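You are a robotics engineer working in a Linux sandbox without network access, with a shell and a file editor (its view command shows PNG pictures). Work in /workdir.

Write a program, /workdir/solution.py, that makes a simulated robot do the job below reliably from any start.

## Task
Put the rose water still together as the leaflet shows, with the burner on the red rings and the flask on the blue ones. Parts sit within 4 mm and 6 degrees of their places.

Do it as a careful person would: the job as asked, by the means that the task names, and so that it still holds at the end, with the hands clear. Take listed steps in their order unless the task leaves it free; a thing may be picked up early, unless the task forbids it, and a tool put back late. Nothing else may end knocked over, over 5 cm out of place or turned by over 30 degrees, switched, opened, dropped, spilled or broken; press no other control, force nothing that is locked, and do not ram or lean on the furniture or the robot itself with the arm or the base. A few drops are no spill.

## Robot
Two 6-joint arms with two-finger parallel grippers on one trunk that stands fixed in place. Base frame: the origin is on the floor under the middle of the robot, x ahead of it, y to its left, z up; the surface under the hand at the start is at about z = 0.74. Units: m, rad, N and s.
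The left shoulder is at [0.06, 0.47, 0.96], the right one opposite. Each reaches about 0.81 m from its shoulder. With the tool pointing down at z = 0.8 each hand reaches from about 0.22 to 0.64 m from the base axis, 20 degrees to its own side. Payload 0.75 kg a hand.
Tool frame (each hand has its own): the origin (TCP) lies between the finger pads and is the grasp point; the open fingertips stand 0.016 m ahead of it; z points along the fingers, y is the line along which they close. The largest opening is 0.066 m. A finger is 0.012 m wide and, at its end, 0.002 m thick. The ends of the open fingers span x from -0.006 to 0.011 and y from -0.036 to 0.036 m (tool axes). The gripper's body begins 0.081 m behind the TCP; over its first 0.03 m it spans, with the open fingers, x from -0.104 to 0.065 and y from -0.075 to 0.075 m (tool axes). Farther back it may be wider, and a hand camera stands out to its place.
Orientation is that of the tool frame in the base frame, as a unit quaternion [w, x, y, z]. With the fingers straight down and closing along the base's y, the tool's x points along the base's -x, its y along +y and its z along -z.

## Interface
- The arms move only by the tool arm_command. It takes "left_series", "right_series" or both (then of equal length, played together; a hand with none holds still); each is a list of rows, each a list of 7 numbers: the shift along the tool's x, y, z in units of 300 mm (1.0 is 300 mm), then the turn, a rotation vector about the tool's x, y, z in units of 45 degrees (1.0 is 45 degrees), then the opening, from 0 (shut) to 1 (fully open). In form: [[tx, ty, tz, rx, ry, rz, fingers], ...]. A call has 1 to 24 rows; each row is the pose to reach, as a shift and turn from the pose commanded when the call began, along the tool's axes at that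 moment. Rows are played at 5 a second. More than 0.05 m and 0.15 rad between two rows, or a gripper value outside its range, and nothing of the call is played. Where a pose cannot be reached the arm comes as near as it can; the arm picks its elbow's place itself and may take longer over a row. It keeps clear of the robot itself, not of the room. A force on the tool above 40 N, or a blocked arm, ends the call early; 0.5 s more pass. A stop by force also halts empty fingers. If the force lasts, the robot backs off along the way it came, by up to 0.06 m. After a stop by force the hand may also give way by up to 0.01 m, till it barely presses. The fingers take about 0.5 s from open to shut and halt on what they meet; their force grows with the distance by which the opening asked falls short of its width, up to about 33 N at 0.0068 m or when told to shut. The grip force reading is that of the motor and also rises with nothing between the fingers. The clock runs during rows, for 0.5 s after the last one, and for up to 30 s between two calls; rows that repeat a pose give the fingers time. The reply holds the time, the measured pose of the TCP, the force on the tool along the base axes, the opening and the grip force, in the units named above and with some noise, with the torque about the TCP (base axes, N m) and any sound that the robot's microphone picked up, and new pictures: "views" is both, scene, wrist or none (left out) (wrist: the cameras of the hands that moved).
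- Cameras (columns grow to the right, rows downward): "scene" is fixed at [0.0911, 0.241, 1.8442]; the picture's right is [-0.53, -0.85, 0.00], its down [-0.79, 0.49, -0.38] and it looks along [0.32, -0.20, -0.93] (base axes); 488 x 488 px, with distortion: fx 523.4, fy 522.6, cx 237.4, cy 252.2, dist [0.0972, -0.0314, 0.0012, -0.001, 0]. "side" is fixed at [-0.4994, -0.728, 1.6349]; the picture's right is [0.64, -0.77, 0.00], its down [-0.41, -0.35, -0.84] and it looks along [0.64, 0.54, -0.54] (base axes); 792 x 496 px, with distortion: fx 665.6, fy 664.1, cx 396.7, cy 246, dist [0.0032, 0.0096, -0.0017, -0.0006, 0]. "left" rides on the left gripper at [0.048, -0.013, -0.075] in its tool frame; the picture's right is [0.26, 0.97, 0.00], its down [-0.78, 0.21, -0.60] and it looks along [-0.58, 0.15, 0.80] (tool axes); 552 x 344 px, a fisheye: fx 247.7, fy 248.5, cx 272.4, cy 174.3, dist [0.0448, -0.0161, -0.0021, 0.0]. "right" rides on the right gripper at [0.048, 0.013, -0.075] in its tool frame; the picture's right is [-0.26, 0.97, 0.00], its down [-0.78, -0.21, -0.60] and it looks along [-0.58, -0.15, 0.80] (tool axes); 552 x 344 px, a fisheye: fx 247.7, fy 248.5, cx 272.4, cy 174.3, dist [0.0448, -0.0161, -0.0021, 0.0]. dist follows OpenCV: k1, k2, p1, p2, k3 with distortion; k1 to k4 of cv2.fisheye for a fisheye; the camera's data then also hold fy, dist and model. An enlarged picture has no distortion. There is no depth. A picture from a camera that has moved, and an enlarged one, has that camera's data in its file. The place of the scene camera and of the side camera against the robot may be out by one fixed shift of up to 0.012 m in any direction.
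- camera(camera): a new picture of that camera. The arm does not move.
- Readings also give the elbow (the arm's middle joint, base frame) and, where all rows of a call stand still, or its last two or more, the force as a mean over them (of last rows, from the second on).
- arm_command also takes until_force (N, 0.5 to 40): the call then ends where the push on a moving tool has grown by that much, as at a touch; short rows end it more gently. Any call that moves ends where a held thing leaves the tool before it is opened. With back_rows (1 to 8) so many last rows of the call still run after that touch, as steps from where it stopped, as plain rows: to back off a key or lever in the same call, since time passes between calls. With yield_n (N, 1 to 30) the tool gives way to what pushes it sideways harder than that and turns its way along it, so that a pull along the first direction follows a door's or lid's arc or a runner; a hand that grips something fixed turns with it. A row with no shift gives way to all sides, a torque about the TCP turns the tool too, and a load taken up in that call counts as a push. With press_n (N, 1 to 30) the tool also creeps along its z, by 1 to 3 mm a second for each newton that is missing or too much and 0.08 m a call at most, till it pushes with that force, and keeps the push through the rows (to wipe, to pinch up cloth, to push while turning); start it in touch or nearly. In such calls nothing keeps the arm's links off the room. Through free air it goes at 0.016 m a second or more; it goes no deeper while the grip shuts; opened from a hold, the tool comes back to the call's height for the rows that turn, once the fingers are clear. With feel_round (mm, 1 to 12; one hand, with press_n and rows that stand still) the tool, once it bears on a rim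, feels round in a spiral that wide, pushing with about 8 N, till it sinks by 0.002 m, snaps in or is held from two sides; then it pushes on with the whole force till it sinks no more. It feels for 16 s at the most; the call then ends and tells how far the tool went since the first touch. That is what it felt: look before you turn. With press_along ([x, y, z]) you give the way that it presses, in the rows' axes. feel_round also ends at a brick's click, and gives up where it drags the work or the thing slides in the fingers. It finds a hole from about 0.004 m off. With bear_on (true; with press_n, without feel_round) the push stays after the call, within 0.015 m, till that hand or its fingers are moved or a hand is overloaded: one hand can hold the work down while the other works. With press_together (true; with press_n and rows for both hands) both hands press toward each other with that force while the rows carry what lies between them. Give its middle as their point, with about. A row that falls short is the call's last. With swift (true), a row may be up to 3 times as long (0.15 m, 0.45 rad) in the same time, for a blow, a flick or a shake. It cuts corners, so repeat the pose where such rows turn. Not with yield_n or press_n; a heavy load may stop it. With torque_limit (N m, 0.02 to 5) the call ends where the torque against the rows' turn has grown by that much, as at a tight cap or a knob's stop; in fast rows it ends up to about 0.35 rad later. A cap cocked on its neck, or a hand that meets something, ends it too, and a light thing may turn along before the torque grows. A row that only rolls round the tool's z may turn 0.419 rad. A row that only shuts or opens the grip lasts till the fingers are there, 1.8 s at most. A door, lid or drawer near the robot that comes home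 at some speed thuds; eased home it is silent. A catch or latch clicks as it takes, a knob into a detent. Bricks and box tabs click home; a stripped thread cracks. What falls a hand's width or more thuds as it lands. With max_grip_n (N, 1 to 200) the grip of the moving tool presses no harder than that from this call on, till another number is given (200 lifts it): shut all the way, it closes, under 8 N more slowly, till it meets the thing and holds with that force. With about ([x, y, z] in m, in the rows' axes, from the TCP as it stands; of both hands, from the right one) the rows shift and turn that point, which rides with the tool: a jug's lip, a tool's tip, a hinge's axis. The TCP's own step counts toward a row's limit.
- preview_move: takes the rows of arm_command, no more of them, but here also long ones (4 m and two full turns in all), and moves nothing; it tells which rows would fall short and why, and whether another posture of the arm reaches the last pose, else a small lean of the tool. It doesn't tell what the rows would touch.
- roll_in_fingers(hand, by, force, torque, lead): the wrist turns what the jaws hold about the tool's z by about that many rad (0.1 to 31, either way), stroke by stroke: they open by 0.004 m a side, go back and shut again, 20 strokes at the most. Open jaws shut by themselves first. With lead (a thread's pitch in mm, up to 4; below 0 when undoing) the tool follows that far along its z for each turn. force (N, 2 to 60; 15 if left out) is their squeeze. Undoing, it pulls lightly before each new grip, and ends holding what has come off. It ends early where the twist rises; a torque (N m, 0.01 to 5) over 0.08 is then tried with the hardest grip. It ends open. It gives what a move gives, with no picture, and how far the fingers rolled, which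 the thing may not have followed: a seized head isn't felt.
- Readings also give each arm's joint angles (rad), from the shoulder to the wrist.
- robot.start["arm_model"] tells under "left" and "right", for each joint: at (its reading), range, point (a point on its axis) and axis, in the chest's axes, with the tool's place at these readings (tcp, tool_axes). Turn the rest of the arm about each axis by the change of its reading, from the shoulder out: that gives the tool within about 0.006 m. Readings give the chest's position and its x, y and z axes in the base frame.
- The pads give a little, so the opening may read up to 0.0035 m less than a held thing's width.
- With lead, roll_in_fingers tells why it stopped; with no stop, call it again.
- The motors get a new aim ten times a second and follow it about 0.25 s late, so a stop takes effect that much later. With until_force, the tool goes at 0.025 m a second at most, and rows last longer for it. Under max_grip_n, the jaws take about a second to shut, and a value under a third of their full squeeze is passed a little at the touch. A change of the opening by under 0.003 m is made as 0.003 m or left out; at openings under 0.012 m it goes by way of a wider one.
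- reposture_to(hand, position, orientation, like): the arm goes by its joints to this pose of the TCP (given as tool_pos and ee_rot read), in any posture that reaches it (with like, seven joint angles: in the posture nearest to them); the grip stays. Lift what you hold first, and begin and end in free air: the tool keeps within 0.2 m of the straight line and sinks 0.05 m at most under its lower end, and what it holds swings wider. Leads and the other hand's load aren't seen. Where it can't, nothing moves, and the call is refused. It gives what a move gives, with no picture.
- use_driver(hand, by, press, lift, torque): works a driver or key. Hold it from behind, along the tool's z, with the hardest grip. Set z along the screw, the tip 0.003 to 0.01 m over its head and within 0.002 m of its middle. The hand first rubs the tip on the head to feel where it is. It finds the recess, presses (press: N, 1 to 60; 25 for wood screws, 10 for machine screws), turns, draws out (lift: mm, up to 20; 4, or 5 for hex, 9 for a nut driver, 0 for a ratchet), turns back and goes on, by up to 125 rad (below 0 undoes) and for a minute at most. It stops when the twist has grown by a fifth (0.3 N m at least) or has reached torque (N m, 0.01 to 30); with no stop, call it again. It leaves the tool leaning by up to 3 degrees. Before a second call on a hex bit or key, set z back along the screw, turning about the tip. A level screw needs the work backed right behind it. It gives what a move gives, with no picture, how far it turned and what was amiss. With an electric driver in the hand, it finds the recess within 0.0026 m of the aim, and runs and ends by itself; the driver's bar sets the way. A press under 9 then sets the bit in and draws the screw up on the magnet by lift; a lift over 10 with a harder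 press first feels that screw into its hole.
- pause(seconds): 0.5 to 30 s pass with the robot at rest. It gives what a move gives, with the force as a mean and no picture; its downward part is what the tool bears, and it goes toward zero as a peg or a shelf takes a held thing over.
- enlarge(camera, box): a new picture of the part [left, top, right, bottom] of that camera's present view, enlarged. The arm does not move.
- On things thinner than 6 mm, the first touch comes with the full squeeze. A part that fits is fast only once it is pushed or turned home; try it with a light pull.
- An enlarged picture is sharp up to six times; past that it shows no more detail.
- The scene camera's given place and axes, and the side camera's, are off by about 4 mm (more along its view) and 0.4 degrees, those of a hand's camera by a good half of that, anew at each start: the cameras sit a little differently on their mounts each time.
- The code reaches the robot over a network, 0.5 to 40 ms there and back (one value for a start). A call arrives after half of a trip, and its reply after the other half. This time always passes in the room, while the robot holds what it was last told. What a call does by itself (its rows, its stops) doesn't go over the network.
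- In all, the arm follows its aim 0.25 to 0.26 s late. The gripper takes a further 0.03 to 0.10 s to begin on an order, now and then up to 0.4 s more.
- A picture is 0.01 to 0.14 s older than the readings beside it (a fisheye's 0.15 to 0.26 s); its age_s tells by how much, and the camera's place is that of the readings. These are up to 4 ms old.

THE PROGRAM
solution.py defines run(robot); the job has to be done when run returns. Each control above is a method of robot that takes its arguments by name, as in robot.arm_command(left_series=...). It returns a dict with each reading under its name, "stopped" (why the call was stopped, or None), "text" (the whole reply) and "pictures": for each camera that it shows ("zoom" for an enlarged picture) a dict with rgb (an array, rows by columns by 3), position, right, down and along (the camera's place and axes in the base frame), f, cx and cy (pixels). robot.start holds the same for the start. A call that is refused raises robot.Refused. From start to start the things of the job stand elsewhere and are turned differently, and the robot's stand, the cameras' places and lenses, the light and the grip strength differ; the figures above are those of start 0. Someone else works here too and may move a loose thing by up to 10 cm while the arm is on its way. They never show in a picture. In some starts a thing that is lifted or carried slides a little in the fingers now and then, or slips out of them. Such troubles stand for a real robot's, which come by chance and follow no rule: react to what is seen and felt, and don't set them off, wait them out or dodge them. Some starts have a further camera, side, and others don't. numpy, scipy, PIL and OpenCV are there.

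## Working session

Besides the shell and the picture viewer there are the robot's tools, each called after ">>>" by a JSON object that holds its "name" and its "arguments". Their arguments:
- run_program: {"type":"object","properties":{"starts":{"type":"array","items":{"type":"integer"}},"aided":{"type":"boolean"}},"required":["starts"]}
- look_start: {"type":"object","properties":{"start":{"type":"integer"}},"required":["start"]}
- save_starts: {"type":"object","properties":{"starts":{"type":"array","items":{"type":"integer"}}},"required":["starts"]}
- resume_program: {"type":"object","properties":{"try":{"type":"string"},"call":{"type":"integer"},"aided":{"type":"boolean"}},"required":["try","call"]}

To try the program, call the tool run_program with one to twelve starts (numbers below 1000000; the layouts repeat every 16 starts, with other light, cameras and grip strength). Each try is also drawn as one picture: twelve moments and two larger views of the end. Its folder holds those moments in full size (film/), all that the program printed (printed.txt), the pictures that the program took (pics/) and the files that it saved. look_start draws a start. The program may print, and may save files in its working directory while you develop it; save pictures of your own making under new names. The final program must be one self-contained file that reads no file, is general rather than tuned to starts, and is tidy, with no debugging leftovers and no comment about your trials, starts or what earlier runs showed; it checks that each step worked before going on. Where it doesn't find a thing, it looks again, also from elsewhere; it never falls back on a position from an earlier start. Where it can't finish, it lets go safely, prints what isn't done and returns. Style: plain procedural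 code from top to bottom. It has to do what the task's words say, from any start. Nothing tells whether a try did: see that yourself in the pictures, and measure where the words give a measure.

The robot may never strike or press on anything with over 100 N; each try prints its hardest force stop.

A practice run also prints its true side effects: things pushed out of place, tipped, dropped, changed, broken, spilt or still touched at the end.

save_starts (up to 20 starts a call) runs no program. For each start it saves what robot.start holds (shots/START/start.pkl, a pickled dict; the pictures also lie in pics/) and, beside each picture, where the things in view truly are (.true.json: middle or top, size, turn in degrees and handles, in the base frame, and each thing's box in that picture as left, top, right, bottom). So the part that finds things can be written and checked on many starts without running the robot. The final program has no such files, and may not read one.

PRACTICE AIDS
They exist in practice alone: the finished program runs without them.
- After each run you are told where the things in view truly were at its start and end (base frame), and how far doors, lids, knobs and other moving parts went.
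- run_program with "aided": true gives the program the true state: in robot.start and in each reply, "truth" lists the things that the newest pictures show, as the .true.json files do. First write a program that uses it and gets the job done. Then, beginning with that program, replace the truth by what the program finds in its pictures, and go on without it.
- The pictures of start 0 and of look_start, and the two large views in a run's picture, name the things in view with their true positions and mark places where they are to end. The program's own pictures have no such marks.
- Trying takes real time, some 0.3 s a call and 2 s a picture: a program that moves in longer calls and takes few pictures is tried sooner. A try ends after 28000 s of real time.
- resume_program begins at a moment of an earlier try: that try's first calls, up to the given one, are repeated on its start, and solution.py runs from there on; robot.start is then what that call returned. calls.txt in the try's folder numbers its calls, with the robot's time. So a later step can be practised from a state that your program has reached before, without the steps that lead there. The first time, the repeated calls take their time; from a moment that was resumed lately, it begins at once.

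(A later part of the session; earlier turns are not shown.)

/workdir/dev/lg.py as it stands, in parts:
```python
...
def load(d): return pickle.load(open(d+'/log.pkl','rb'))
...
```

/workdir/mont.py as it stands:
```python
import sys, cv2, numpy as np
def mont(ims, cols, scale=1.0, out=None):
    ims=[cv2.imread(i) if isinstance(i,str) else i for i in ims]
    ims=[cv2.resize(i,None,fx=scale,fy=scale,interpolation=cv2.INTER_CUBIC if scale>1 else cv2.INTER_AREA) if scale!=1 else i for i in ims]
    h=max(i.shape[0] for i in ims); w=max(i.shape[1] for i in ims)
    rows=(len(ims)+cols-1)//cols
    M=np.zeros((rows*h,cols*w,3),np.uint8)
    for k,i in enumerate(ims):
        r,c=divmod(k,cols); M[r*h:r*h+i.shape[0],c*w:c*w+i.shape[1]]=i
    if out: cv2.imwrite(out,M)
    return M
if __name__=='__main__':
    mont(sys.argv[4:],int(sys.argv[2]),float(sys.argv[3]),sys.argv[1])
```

```bash
cd /workdir && cat src/60_plan.py src/70_work.py; cat dev/hooks.py dev/aided.py dev/vz.py dev/sn.py
```

```text
# ---------------------------------------------------------------- choosing a grip

STANDOFF = 0.04
LIFT = 0.03


def opening_for(width):
    return min(WIDEST, width + 0.014)


@functools.cache
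def grips_of(name):
    """All ways to hold a thing: tool poses in its frame, with the facts about each."""
    found = []
    spins = np.arange(24) * 15 * DEG
    for kind, (height, radius, width, depth, penalty) in enumerate(GRIPS[name]):
        pad = np.array([3, 0, 16 - depth]) * MM
        shut, wide = (hand_balls(w) for w in ((width + (6 if radius else 3)) * MM, opening_for(width * MM)))
        balls = np.vstack([shut] + [wide - [0, 0, way, -MM] for way in (0, 0.01, 0.025)])
        for step in range(-24, 24):
            tools = (GRIP_AXES.get(name, np.eye(4)) @ pose(rotation=about(2, spins))
                     @ pose((0, radius * MM, height * MM), about(1, np.pi - step * 7.5 * DEG)) @ pose(-pad))
            sides = [tools] + [tools @ pose((0, -2 * radius * MM, 0))] * bool(radius)
            for side, tools in enumerate(sides):
                points = apply(tools, balls[:, :3])
                gaps = distance(SHAPES[name], points.reshape(-1, 3)).reshape(len(spins), -1) - balls[:, 3]
                for i in np.flatnonzero(gaps.min(axis=1) > -0.3 * MM):
                    family = ((2 * kind + side) * 48 + step + 24) * 24 + i % (24 // WAYS_ROUND.get(name, 24))
                    found.append((tools[i], pad, width * MM, penalty, family))
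    return dict(zip(("tool", "pad", "width", "penalty", "family"), map(np.array, zip(*found))))


def awkwardness(world, hand, tools, opening, names, rise):
    """A cost for working at each tool pose, from where the hand backs off or rises; inf: no way."""
    q = reach(world, hand, np.stack([tools, backed(tools, STANDOFF / 2), backed(tools, STANDOFF),
                                     shifted(tools, rise * UP)]))
    room, gap = leeway(q).min(axis=0), np.full(len(tools), 0.025)
    for postures in q:
        fine = (room > 0) & (gap > MM)
        if fine.any():
            gap[fine] = np.minimum(gap[fine], arm_gap(world, hand, postures[fine], opening, names))
    lean = angle_between(-tools[:, 2, :3], np.array([np.sin(12 * DEG), 0, np.cos(12 * DEG)]))
    cost = (0.15 / (np.abs(room) + 0.04) + 0.006 / (np.abs(gap) + MM) + 2 * lean ** 2
            + 0.25 * np.abs(q[0, :, 3]) + 0.1 * np.abs(q[0, :, 5]))
    return np.where((room > 0) & (gap > MM), cost, np.inf)


def grip_costs(world, hand, name, t, rise):
    """The cost of each of a thing's grips, were the thing at the pose t."""
    grips = grips_of(name)
    costs = grips["penalty"] / 2
    for width in np.unique(grips["width"]):
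        some = grips["width"] == width
        costs[some] += awkwardness(world, hand, t @ grips["tool"][some], opening_for(width),
                                   things(world, name), rise)
    return costs


def by_family(name, costs):
    """For each grip, the least cost among those that differ from it only by the part's symmetry."""
    families = grips_of(name)["family"]
    least = np.full(families.max() + 1, np.inf)
    np.minimum.at(least, families, costs)
    return least[families]


def place_of(name):
    """Where a part belongs, in the frame of the base."""
    if name == "base":
        return np.zeros(3)
    host, x, z = STEPS[name][:3]
    return place_of(host) + np.array([x, 0, z]) * MM


def seat_of(world, name):
    """The pose in which a part sits on what is there now, drawn a little toward its true place."""
    host, x, z = STEPS[name][:3]
    base = where(world, "base")
    if name == "pipe":
        tall = apply(where(world, "dome"), PROFILE_TOP["dome"] * UP)
        low = apply(where(world, "coil"), PROFILE_TOP["coil"] * UP)
        height = where(world, "dome")[2, 3] + z * MM
        return pose([*(tall + low)[:2] / 2, height], about(2, heading(low - tall)))
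    tight = STEPS[name][4] * MM * UP
    point = apply(where(world, host), np.array([x, 0, z]) * MM + tight) - tight
    pull = (apply(base, place_of(name)) - point) * [1, 1, 0]
    return pose(point + unit(pull) * min(norm(pull), 0.4 * MM), about(2, heading(base[:3, 0])))


PROFILE_TOP = {name: SHAPES[name]["hull"][:, 2].max() for name in STEPS}


def plan_move(world, name):
    """The hand and the grip for taking a part to its seat."""
    best = (np.inf,)
    for hand in HANDS:
        here = grip_costs(world, hand, name, where(world, name), LIFT)
        if np.isfinite(here).any():
            there = grip_costs(world, hand, name, seat_of(world, name), STEPS[name][3] * MM + 0.015)
            costs = here + by_family(name, there)
            best = min(best, (costs.min(), hand, costs.argmin()))
    if not np.isfinite(best[0]):
        raise Trouble(f"there is no way to take the {name}")
    return best[1], {key: column[best[2]] for key, column in grips_of(name).items()}


# ---------------------------------------------------------------- picking and placing

AT_REST = [(0.7 * MM, 0.6 * DEG), (4 * MM, 6 * DEG)]
IN_HAND = [np.array([1, 0.3, 1, 10, 25, 10]) / 1000, np.array([4, 0.7, 4, 50, 150, 50]) / 1000]


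def check_hold(robot, world, hand, name, grip, cameras):
    """Measures how a part sits in the fingers."""
    if world[hand]["width"] < grip["width"] / 2 - 3 * MM:
        raise Trouble(f"the {name} is not in the fingers")
    if not sight(robot, world, name, cameras, IN_HAND, grip["pad"]):
        raise Trouble(f"the {name} is not seen in the fingers")


def grasp(robot, world, hand, name, grip):
    """Comes up to a thing, looks where it now is, and shuts the fingers on it."""
    travel(robot, world, hand, backed(where(world, name) @ grip["tool"], STANDOFF),
           opening_for(grip["width"]))
    look_around(robot, world, hand)
    for way in (0.02, 0):
        if not sight(robot, world, name, [hand], AT_REST):
            raise Trouble(f"the {name} is no longer where it was")
        goal = backed(where(world, name) @ grip["tool"], way)
        settle(robot, world, hand, goal, grip["pad"], 4 * MM if way else 1.6 * MM)
    set_fingers(robot, world, hand, grip["width"] + 3 * MM)
    set_fingers(robot, world, hand, 0)
    if abs(world[hand]["width"] - grip["width"]) > 7 * MM:
        raise Trouble(f"the fingers did not shut on the {name}")


def pick(robot, world, hand, name, grip):
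    grasp(robot, world, hand, name, grip)
    attach(world, name, hand, (MM, 1.5 * DEG))
    glide(robot, world, hand, shifted(where(world, hand), LIFT * UP), 0.008)
    check_hold(robot, world, hand, name, grip, [hand])


def best_spin(world, hand, name, goal, rise):
    """The turn about its own axis with which the held part is most easily set down at goal."""
    count = WAYS_ROUND.get(name, 48)
    spins = pose(rotation=about(2, np.arange(count) * 2 * np.pi / count))
    costs = awkwardness(world, hand, goal @ spins @ inverse(world["pose"][name]),
                        opening_for(world[hand]["width"]), things(world), rise)
    if not np.isfinite(costs.min()):
        raise Trouble(f"the {name} cannot be set down as it is held")
    return spins[costs.argmin()]


def let_go(robot, world, hand, name):
    width = world[hand]["width"]
    attach(world, name, None, (MM, 1.5 * DEG))
    set_fingers(robot, world, hand, width + 5 * MM)
    set_fingers(robot, world, hand, opening_for(width + MM))
    glide(robot, world, hand, backed(where(world, hand), STANDOFF), 0.008)


def insert(robot, world, hand, name, grip):
    """Lines the held part up over its seat and lowers it until it rests there."""
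    clear, tight = np.array(STEPS[name][3:]) * MM
    spin = best_spin(world, hand, name, seat_of(world, name), clear + 0.012)

    def tool_for(height):
        return shifted(seat_of(world, name), height * UP) @ spin @ inverse(world["pose"][name])

    def height_now():
        return where(world, name)[2, 3] - seat_of(world, name)[2, 3]

    def line_up(height, tolerance):
        settle(robot, world, hand, tool_for(height), world["pose"][name][:3, 3], (tolerance, tolerance, 6 * MM))

    travel(robot, world, hand, tool_for(clear + 0.015))
    check_hold(robot, world, hand, name, grip, HANDS)
    for height in np.arange(clear + 0.005, tight + 0.012, -0.02):
        line_up(height, 3 * MM)
    for _ in range(6):
        glide(robot, world, hand, tool_for(tight + 7 * MM))
        check_hold(robot, world, hand, name, grip, HANDS)
        line_up(tight + 3 * MM, 1.3 * MM)
        for height in [*np.arange(tight - 5 * MM, 2 * MM, -0.012), -MM]:
            glide(robot, world, hand, tool_for(height), 0.004)
            if height_now() > max(height, 0) + 3.5 * MM:
                break
        check_hold(robot, world, hand, name, grip, HANDS)
        if height_now() < 2.5 * MM:
            return
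    raise Trouble(f"the {name} does not go in")


def misplacement(world, name):
    """How far (m, rad) a part is from its place on the base."""
    t = inverse(where(world, "base")) @ where(world, name)
    shift = apply(t, SHAPES[name]["middle"]) - SHAPES[name]["middle"] - place_of(name)
    return shift, angle_between(t[:3, 2], UP)


def mount(robot, world, name):
    hand, grip = plan_move(world, name)
    watch(robot, world, other(hand))
    pick(robot, world, hand, name, grip)
    insert(robot, world, hand, name, grip)
    let_go(robot, world, hand, name)
    if not sight(robot, world, name, HANDS, AT_REST):
        raise Trouble(f"the {name} is not seen in its seat")


# ---- dev hooks
import pickle,time,sys,traceback,os
np.set_printoptions(precision=1,suppress=True,linewidth=200)
NM={'still base':'base','spirit burner':'burner','wick holder':'wick','stove ring':'stove','copper boiler':'boiler','brass column':'column','petal basket':'basket','onion dome':'dome','blue flask':'flask','small funnel':'funnel','tripod':'tripod','cooling bucket':'bucket','cooling coil':'coil','swan neck pipe':'pipe','thermometer':'thermometer','still leaflet':'leaflet'}
DEV={'n':0,'pic':0,'truth':{},'t':0,'depth':0,'t0':time.time()}
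def log(*a):
    with open('log.txt','a') as f: print('%d p%d'%(DEV['n'],DEV['pic']),*a,file=f)
def keep(kind,world,**kw):
    with open('snap.pkl','ab') as f: pickle.dump({'kind':kind,'n':DEV['n'],'pic':DEV['pic'],'world':{k:v for k,v in world.items() if k!='lenses'},'truth':DEV['truth'],**kw},f)
class Spy:
    def __init__(s,r): s.r=r; s.start=r.start; s.Refused=r.Refused; s.see(r.start)
    def see(s,r):
        for t in r.get('truth') or []: DEV['truth'][NM.get(t['name'],t['name'])]=t
        for p in r.get('pictures',{}).values(): p['pic']=DEV['pic']
    def __getattr__(s,k):
        def f(**kw):
            r=getattr(s.r,k)(**kw); DEV['n']+=1; DEV['pic']+=bool(r.get('pictures')); s.see(r)
            if 'left_force' in r: DEV['last']=r
            ex=[l for l in r['text'].split('\n') if not l.startswith(('left_','right_','time','chest','left joints','right joints','stops so','picture'))]
            if ex and k not in('enlarge','camera'): log('TEXT',ex)
            return r
        return f
def wrapf(name,after=None,before=None):
    g=globals(); f=g[name]
    def w(*a,**k):
        b=before(*a,**k) if before else None
        r=f(*a,**k)
        if after: after(r,b,*a,**k)
        return r
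    g[name]=w
def _cb(world,views,name,spreads,beside=(),pivot=None):
    keep('confirm',world,views=[{k:x for k,x in v.items() if k not in('rgb','tone','maps')} for v in views],name=name,spreads=spreads,beside=beside,pivot=pivot)
    return world['pose'][name]@pose(SHAPES[name]['middle']),[where(world,h) for h in HANDS]
def _ca(r,b,world,views,name,spreads,beside=(),pivot=None):
    d=difference(world['pose'][name]@pose(SHAPES[name]['middle']),b[0])
    log('  see' if r else '  NOTSEEN',name,' '.join('%s%.2f/%d'%(v['eye'][0],*match_of(world,[v],[name])) for v in views),'d',d[:3]*1e3,d[3:]/DEG,'hands %.1f %.1f'%tuple(norm(where(world,h)[:3,3]-t[:3,3])*1e3 for h,t in zip(HANDS,b[1])),
        ('off %s %.1f'%((where(world,name)[:3,3]-seat_of(world,name)[:3,3])*1e3,angle_between(where(world,name)[:3,2],UP)/DEG) if len(views)>1 and name in STEPS else ''))
wrapf('confirm',_ca,_cb)
wrapf('look_around',lambda r,b,robot,world,h:log('  around',h,difference(where(world,h),b)*1e3),lambda robot,world,h:where(world,h))
wrapf('settle',lambda r,b,robot,world,h,goal,point,tol,**k:log('  settle',DEV['n']-b[0],b[1],'->',(apply(where(world,h),point)-apply(goal,point))*1e3),lambda robot,world,h,goal,point,tol,**k:(DEV['n'],(apply(where(world,h),point)-apply(goal,point))*1e3))
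wrapf('glide',lambda r,b,robot,world,h,goal,*a:log('   glide',(where(world,h)[:3,3]-goal[:3,3])*1e3,'F',DEV['last'][h+'_force']))
wrapf('grasp',lambda r,b,robot,world,h,name,grip:log('  width %.1f of %.0f'%(world[h]['width']*1e3,grip['width']*1e3),DEV['last'][h+'_grip_force']),lambda robot,world,h,name,grip:log('GRASP',name,h,'tilt %.0f'%(angle_between(-grip['tool'][:3,2],UP)/DEG*np.sign(-grip['tool'][2,0])),'w',grip['width'],'q',reach(world,h,where(world,name)@grip['tool'])))
wrapf('mount',lambda r,b,robot,world,name:log('DONE',name,misplacement(world,name)[0]*1e3,'%.1f'%(misplacement(world,name)[1]/DEG),{k:DEV['truth'].get(name,{}).get(k) for k in('centre','tilt','foot_top_z')},'real %d cpu %d'%(time.time()-DEV['t0'],time.process_time())),lambda robot,world,name:keep('mount',world,name=name))
def _fa(r,b,robot,world,h,way,pace):
    load=held_by(world,h)
    with open('follow.pkl','ab') as f: pickle.dump(dict(n=DEV['n'],h=h,goal=way[-1],aim=world[h]['aim'],q=world[h]['q'],q0=b,sense=DEV['sense'][-1],load=load,pace=pace,at=load and apply(world['pose'][load],SHAPES[load]['middle']),F=DEV['last'][h+'_force']),f)
wrapf('lead',lambda r,b,world,h,q,sense:DEV.update(sense=sense))
wrapf('follow',_fa,lambda robot,world,h,way,pace:world[h]['q'])
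def seed(world,k):
    t=DEV['truth'][k]
    R=about(2,t['yaw']*DEG); p=t['centre']-R@SHAPES[k]['middle']
    if not t['tilt'] and k!='coil': p[2]=t['foot_top_z'][0]
    set_frame(world,k,pose(p,R),(.001,.001,.0003+.0002*t['tilt']+.002*(k in('pipe','coil')),.002+t['tilt']*DEG,.002+t['tilt']*DEG,.01))
    if k not in STEPS: set_frame(world,k,pose([*p[:2],TABLE],R),(.001,.001,0,0,0,.01))
def run(robot):
    robot=Spy(robot); world=new_world(robot.start)
    for h in HANDS: park(robot,world,h)
    robot.camera(camera='scene')
    for p in ([.7,0,.85],[.45,.35,.75],[.45,-.3,.75]): close_up(robot,world,'scene',np.array(p),.15)
    for k in DEV['truth']:
        if k in SHAPES: seed(world,k)
    for k in ['base']+list(STEPS): sight(robot,world,k,['scene'],AT_REST if k in STEPS else [(0,0)])
    try:
        for h in HANDS: watch(robot,world,h)
        for name in STEPS:
            try: mount(robot,world,name)
            except Trouble as e:
                if 'no longer' not in str(e): raise
                log('RESEED',e); close_up(robot,world,'scene',middle(world,name),.12); robot.camera(camera='left'); robot.camera(camera='right'); seed(world,name); mount(robot,world,name)
    except Trouble as e: log('TROUBLE',e); print(e); keep('end',world)
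import sys,glob,pickle,time,os
os.environ.setdefault('OPENBLAS_NUM_THREADS','1')
sys.path.insert(0,'/workdir'); sys.path.insert(0,'/workdir/dev')
from lg import *
for f in sorted(glob.glob('/workdir/src/*.py')): exec(compile(open(f).read(),f,'exec'))
np.set_printoptions(precision=2,suppress=True,linewidth=200)
NM={'still base':'base','spirit burner':'burner','wick holder':'wick','stove ring':'stove','copper boiler':'boiler','brass column':'column','petal basket':'basket','onion dome':'dome','blue flask':'flask','small funnel':'funnel','tripod':'tripod','cooling bucket':'bucket','cooling coil':'coil','swan neck pipe':'pipe','thermometer':'thermometer','cooler board':'cooler board','boiler board':'boiler board'}
def W0(): return {'pose':{},'parent':{},'slot':{},'cov':np.zeros((0,0))}
def draw(world,view,names,scale=2,crop=True,pad=15,size=None,gamma=.75):
    im=(255*(bgr(view)/255.)**gamma).astype(np.uint8)
    lines=outlines(world,[view],names)
    x0=y0=0
    if crop and lines:
        px=np.vstack([l['pixels'] for l in lines]); x0,y0=np.maximum(px.min(0)-pad,0).astype(int); x1,y1=(px.max(0)+pad).astype(int)
        im=im[y0:y1,x0:x1]
    if size: scale=size/max(im.shape[:2])
    im=cv2.resize(im,None,fx=scale,fy=scale,interpolation=cv2.INTER_CUBIC)
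    for l in lines:
        for p,a in zip(l['pixels'],agreement(l)):
            q=((p-[x0,y0]+.5)*scale-.5)
            cv2.circle(im,tuple((q*16).round().astype(int)),14,(0,255,0) if a>.4 else (255,0,255),-1,cv2.LINE_AA,4)
    return im
def truth_of(L):
    T={}
    for e in L[::-1]:
        for t in e.get('truth') or []: T[NM.get(t['name'],t['name'])]=t
    return T
def put_truth(w,T,names=None):
    for k,t in T.items():
        if k in SHAPES and (names is None or k in names):
            R=about(2,t['yaw']*DEG); set_frame(w,k,pose(t['centre']-R@SHAPES[k]['middle'],R),(.0004,.0004,.0004,.003+t['tilt']*DEG,.003+t['tilt']*DEG,.006))
def rectify(view,eye,O,U,V,ur,vr,s,grid=5,gamma=.75):
    us=ur[0]+(np.arange(int((ur[1]-ur[0])*s))+.0)/s; vs=vr[1]-(np.arange(int((vr[1]-vr[0])*s))+.0)/s
    uu,vv=np.meshgrid(us,vs)
    m=np.float32(project(view,apply(inverse(eye),O+uu.reshape(-1,1)*MM*U+vv.reshape(-1,1)*MM*V))).reshape(*uu.shape,2)
    im=cv2.remap(bgr(view),m,None,cv2.INTER_CUBIC); im=(255*(im/255.)**gamma).astype(np.uint8); ov=im.copy()
    for u in range(-300,300,grid):
        x=int(round((u-ur[0])*s)); y=int(round((vr[1]-u)*s)); c=(255,255,0) if u%(2*grid) else (0,255,0)
        cv2.line(ov,(x,0),(x,9999),c,1); cv2.line(ov,(0,y),(9999,y),c,1)
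    im=cv2.addWeighted(im,.7,ov,.3,0)
    for u in range(-300,300,grid*2):
        cv2.putText(im,str(u),(int((u-ur[0])*s)-8,10),0,.38,(0,0,255)); cv2.putText(im,str(u),(0,int((vr[1]-u)*s)+3),0,.38,(0,0,255))
    return im
def side_rect(w,v,k,size=460,ur=None,vr=None):
    t=where(w,k); eye=where(w,v['eye']); U=unit(np.cross(t[:3,2],eye[:3,3]-t[:3,3]))
    B=SHAPES[k]['balls']/MM; hh=max(B[:,2].max()/2,B[:,0].max())+6; c=B[:,2].max()/2
    ur=ur or (-hh,hh); vr=vr or (c-hh,c+hh)
    im=rectify(v,eye,t[:3,3],U,t[:3,2],ur,vr,size/(ur[1]-ur[0]))
    P=outline(w,v,k)['points']; n=np.cross(U,t[:3,2]); d=P-eye[:3,3]; Q=eye[:3,3]+d*(((t[:3,3]-eye[:3,3])@n)/(d@n))[:,None]-t[:3,3]; sc=size/(ur[1]-ur[0])
    for q in Q/MM: cv2.circle(im,(int((q@U-ur[0])*sc*16),int((vr[1]-q@t[:3,2])*sc*16)),14,(255,0,255),-1,cv2.LINE_AA,4)
    cv2.putText(im,'%s el%d'%(k,90-angle_between(t[:3,2],unit(eye[:3,3]-middle(w,k)))/DEG),(30,im.shape[0]-5),0,.45,(255,255,255))
    return im
from vz import *
import json
def snaps(d):
    out=[]
    with open(d+'/snap.pkl','rb') as f:
        while True:
            try: out.append(pickle.load(f)); out[-1]['dir']=d
            except EOFError: return out
@functools.cache
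def picfiles(d): return sorted([f for f in glob.glob(d+'/pics/*.png') if not os.path.basename(f).startswith('000_')],key=lambda f:int(os.path.basename(f).split('_')[0]))
def views_of(s):
    return [view_of({**v,'rgb':cv2.imread(picfiles(s['dir'])[v['pic']-1])[:,:,::-1]},v['eye'].split()[0]) for v in s['views']]
def wcopy(s): return {**s['world'],**snapshot(s['world'])}
def show(s,size=400,force=True):
    w=wcopy(s); V=views_of(s)
    if not confirm(w,V,s['name'],s['spreads'],s['beside'],s['pivot']) and force:
        loosen(w,s['name'],s['spreads'][0],s['pivot']); fit(w,V,[s['name'],*s['beside']])
    ims=[]
    for v in V:
        im=draw(w,v,[s['name'],*s['beside']],crop=False,size=size); cv2.putText(im,'%s %d %s %.2f'%(s['dir'][5:],s['n'],s['name'],match_of(w,[v],[s['name']])[0]),(3,14),0,.45,(0,255,255)); ims.append(im)
    return ims
if __name__=='__main__':
    ims=[]
    for a in sys.argv[3:]:
        r,st,ns=a.split(':'); S=snaps('runs/%03d_start%s'%(int(r),st))
        for n in ns.split(','): ims+=show([s for s in S if s['kind']=='confirm' and s['n']<=int(n)][-1],int(sys.argv[2]))
    mont(ims,int(sys.argv[1]),out='v/a.png')
```

View /workdir/start0/pics/000_scene.png

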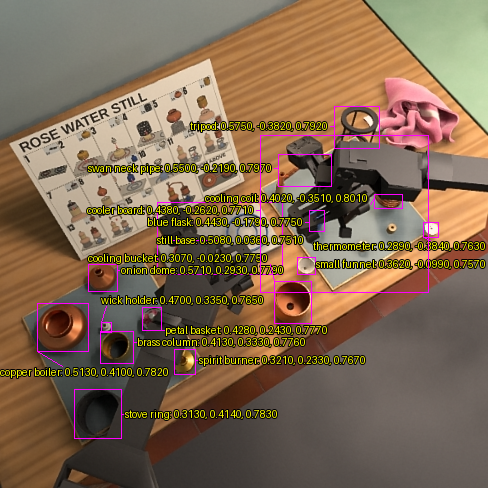

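```bash
cd /workdir && cat dev/lg.py | head -40; cat dev/e9.py; cat > dev/t16.py <<'E'
from vz import *
ims=[]
for a in sys.argv[1:]:
    f=glob.glob('runs/*start%s/top.pkl'%a)[0]
    V,W,T=pickle.load(open(f,'rb'))
    ims.append(cv2.resize(V['scene']['rgb'][:,:,::-1],None,fx=.45,fy=.45,interpolation=cv2.INTER_AREA))
mont(ims,len(ims),out='v/a.png')
E
python dev/t16.py 98 99 105
```

```text
import sys,pickle,cv2,numpy as np
sys.path.insert(0,'/workdir')
from mont import mont
def load(d): return pickle.load(open(d+'/log.pkl','rb'))
def pics(L,pre):
    return [(e['tag'],p) for e in L if e['tag'] and e['tag'].startswith(pre) for p in e['pictures'].values()]
def bgr(p): return np.ascontiguousarray(p['rgb'][:,:,::-1])
def run(robot):
    robot=Spy(robot); world=new_world(robot.start)
    for h in HANDS: park(robot,world,h)
    V={'scene':top_view(robot,world,'scene')}; W={'scene':snapshot(world)}
    for h in HANDS:
        s=np.sign(SHOULDER[h][1]); q=joints_for(h,pointing((.36,.27*s,1.1),-.3*s,0))
        follow(robot,world,h,np.linspace(world[h]['q'],q,30),.035); V[h]=top_view(robot,world,h); W[h]=snapshot(world)
    for v in V.values(): del v['tone']
    pickle.dump((V,W,DEV['truth']),open('top.pkl','wb'))
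```

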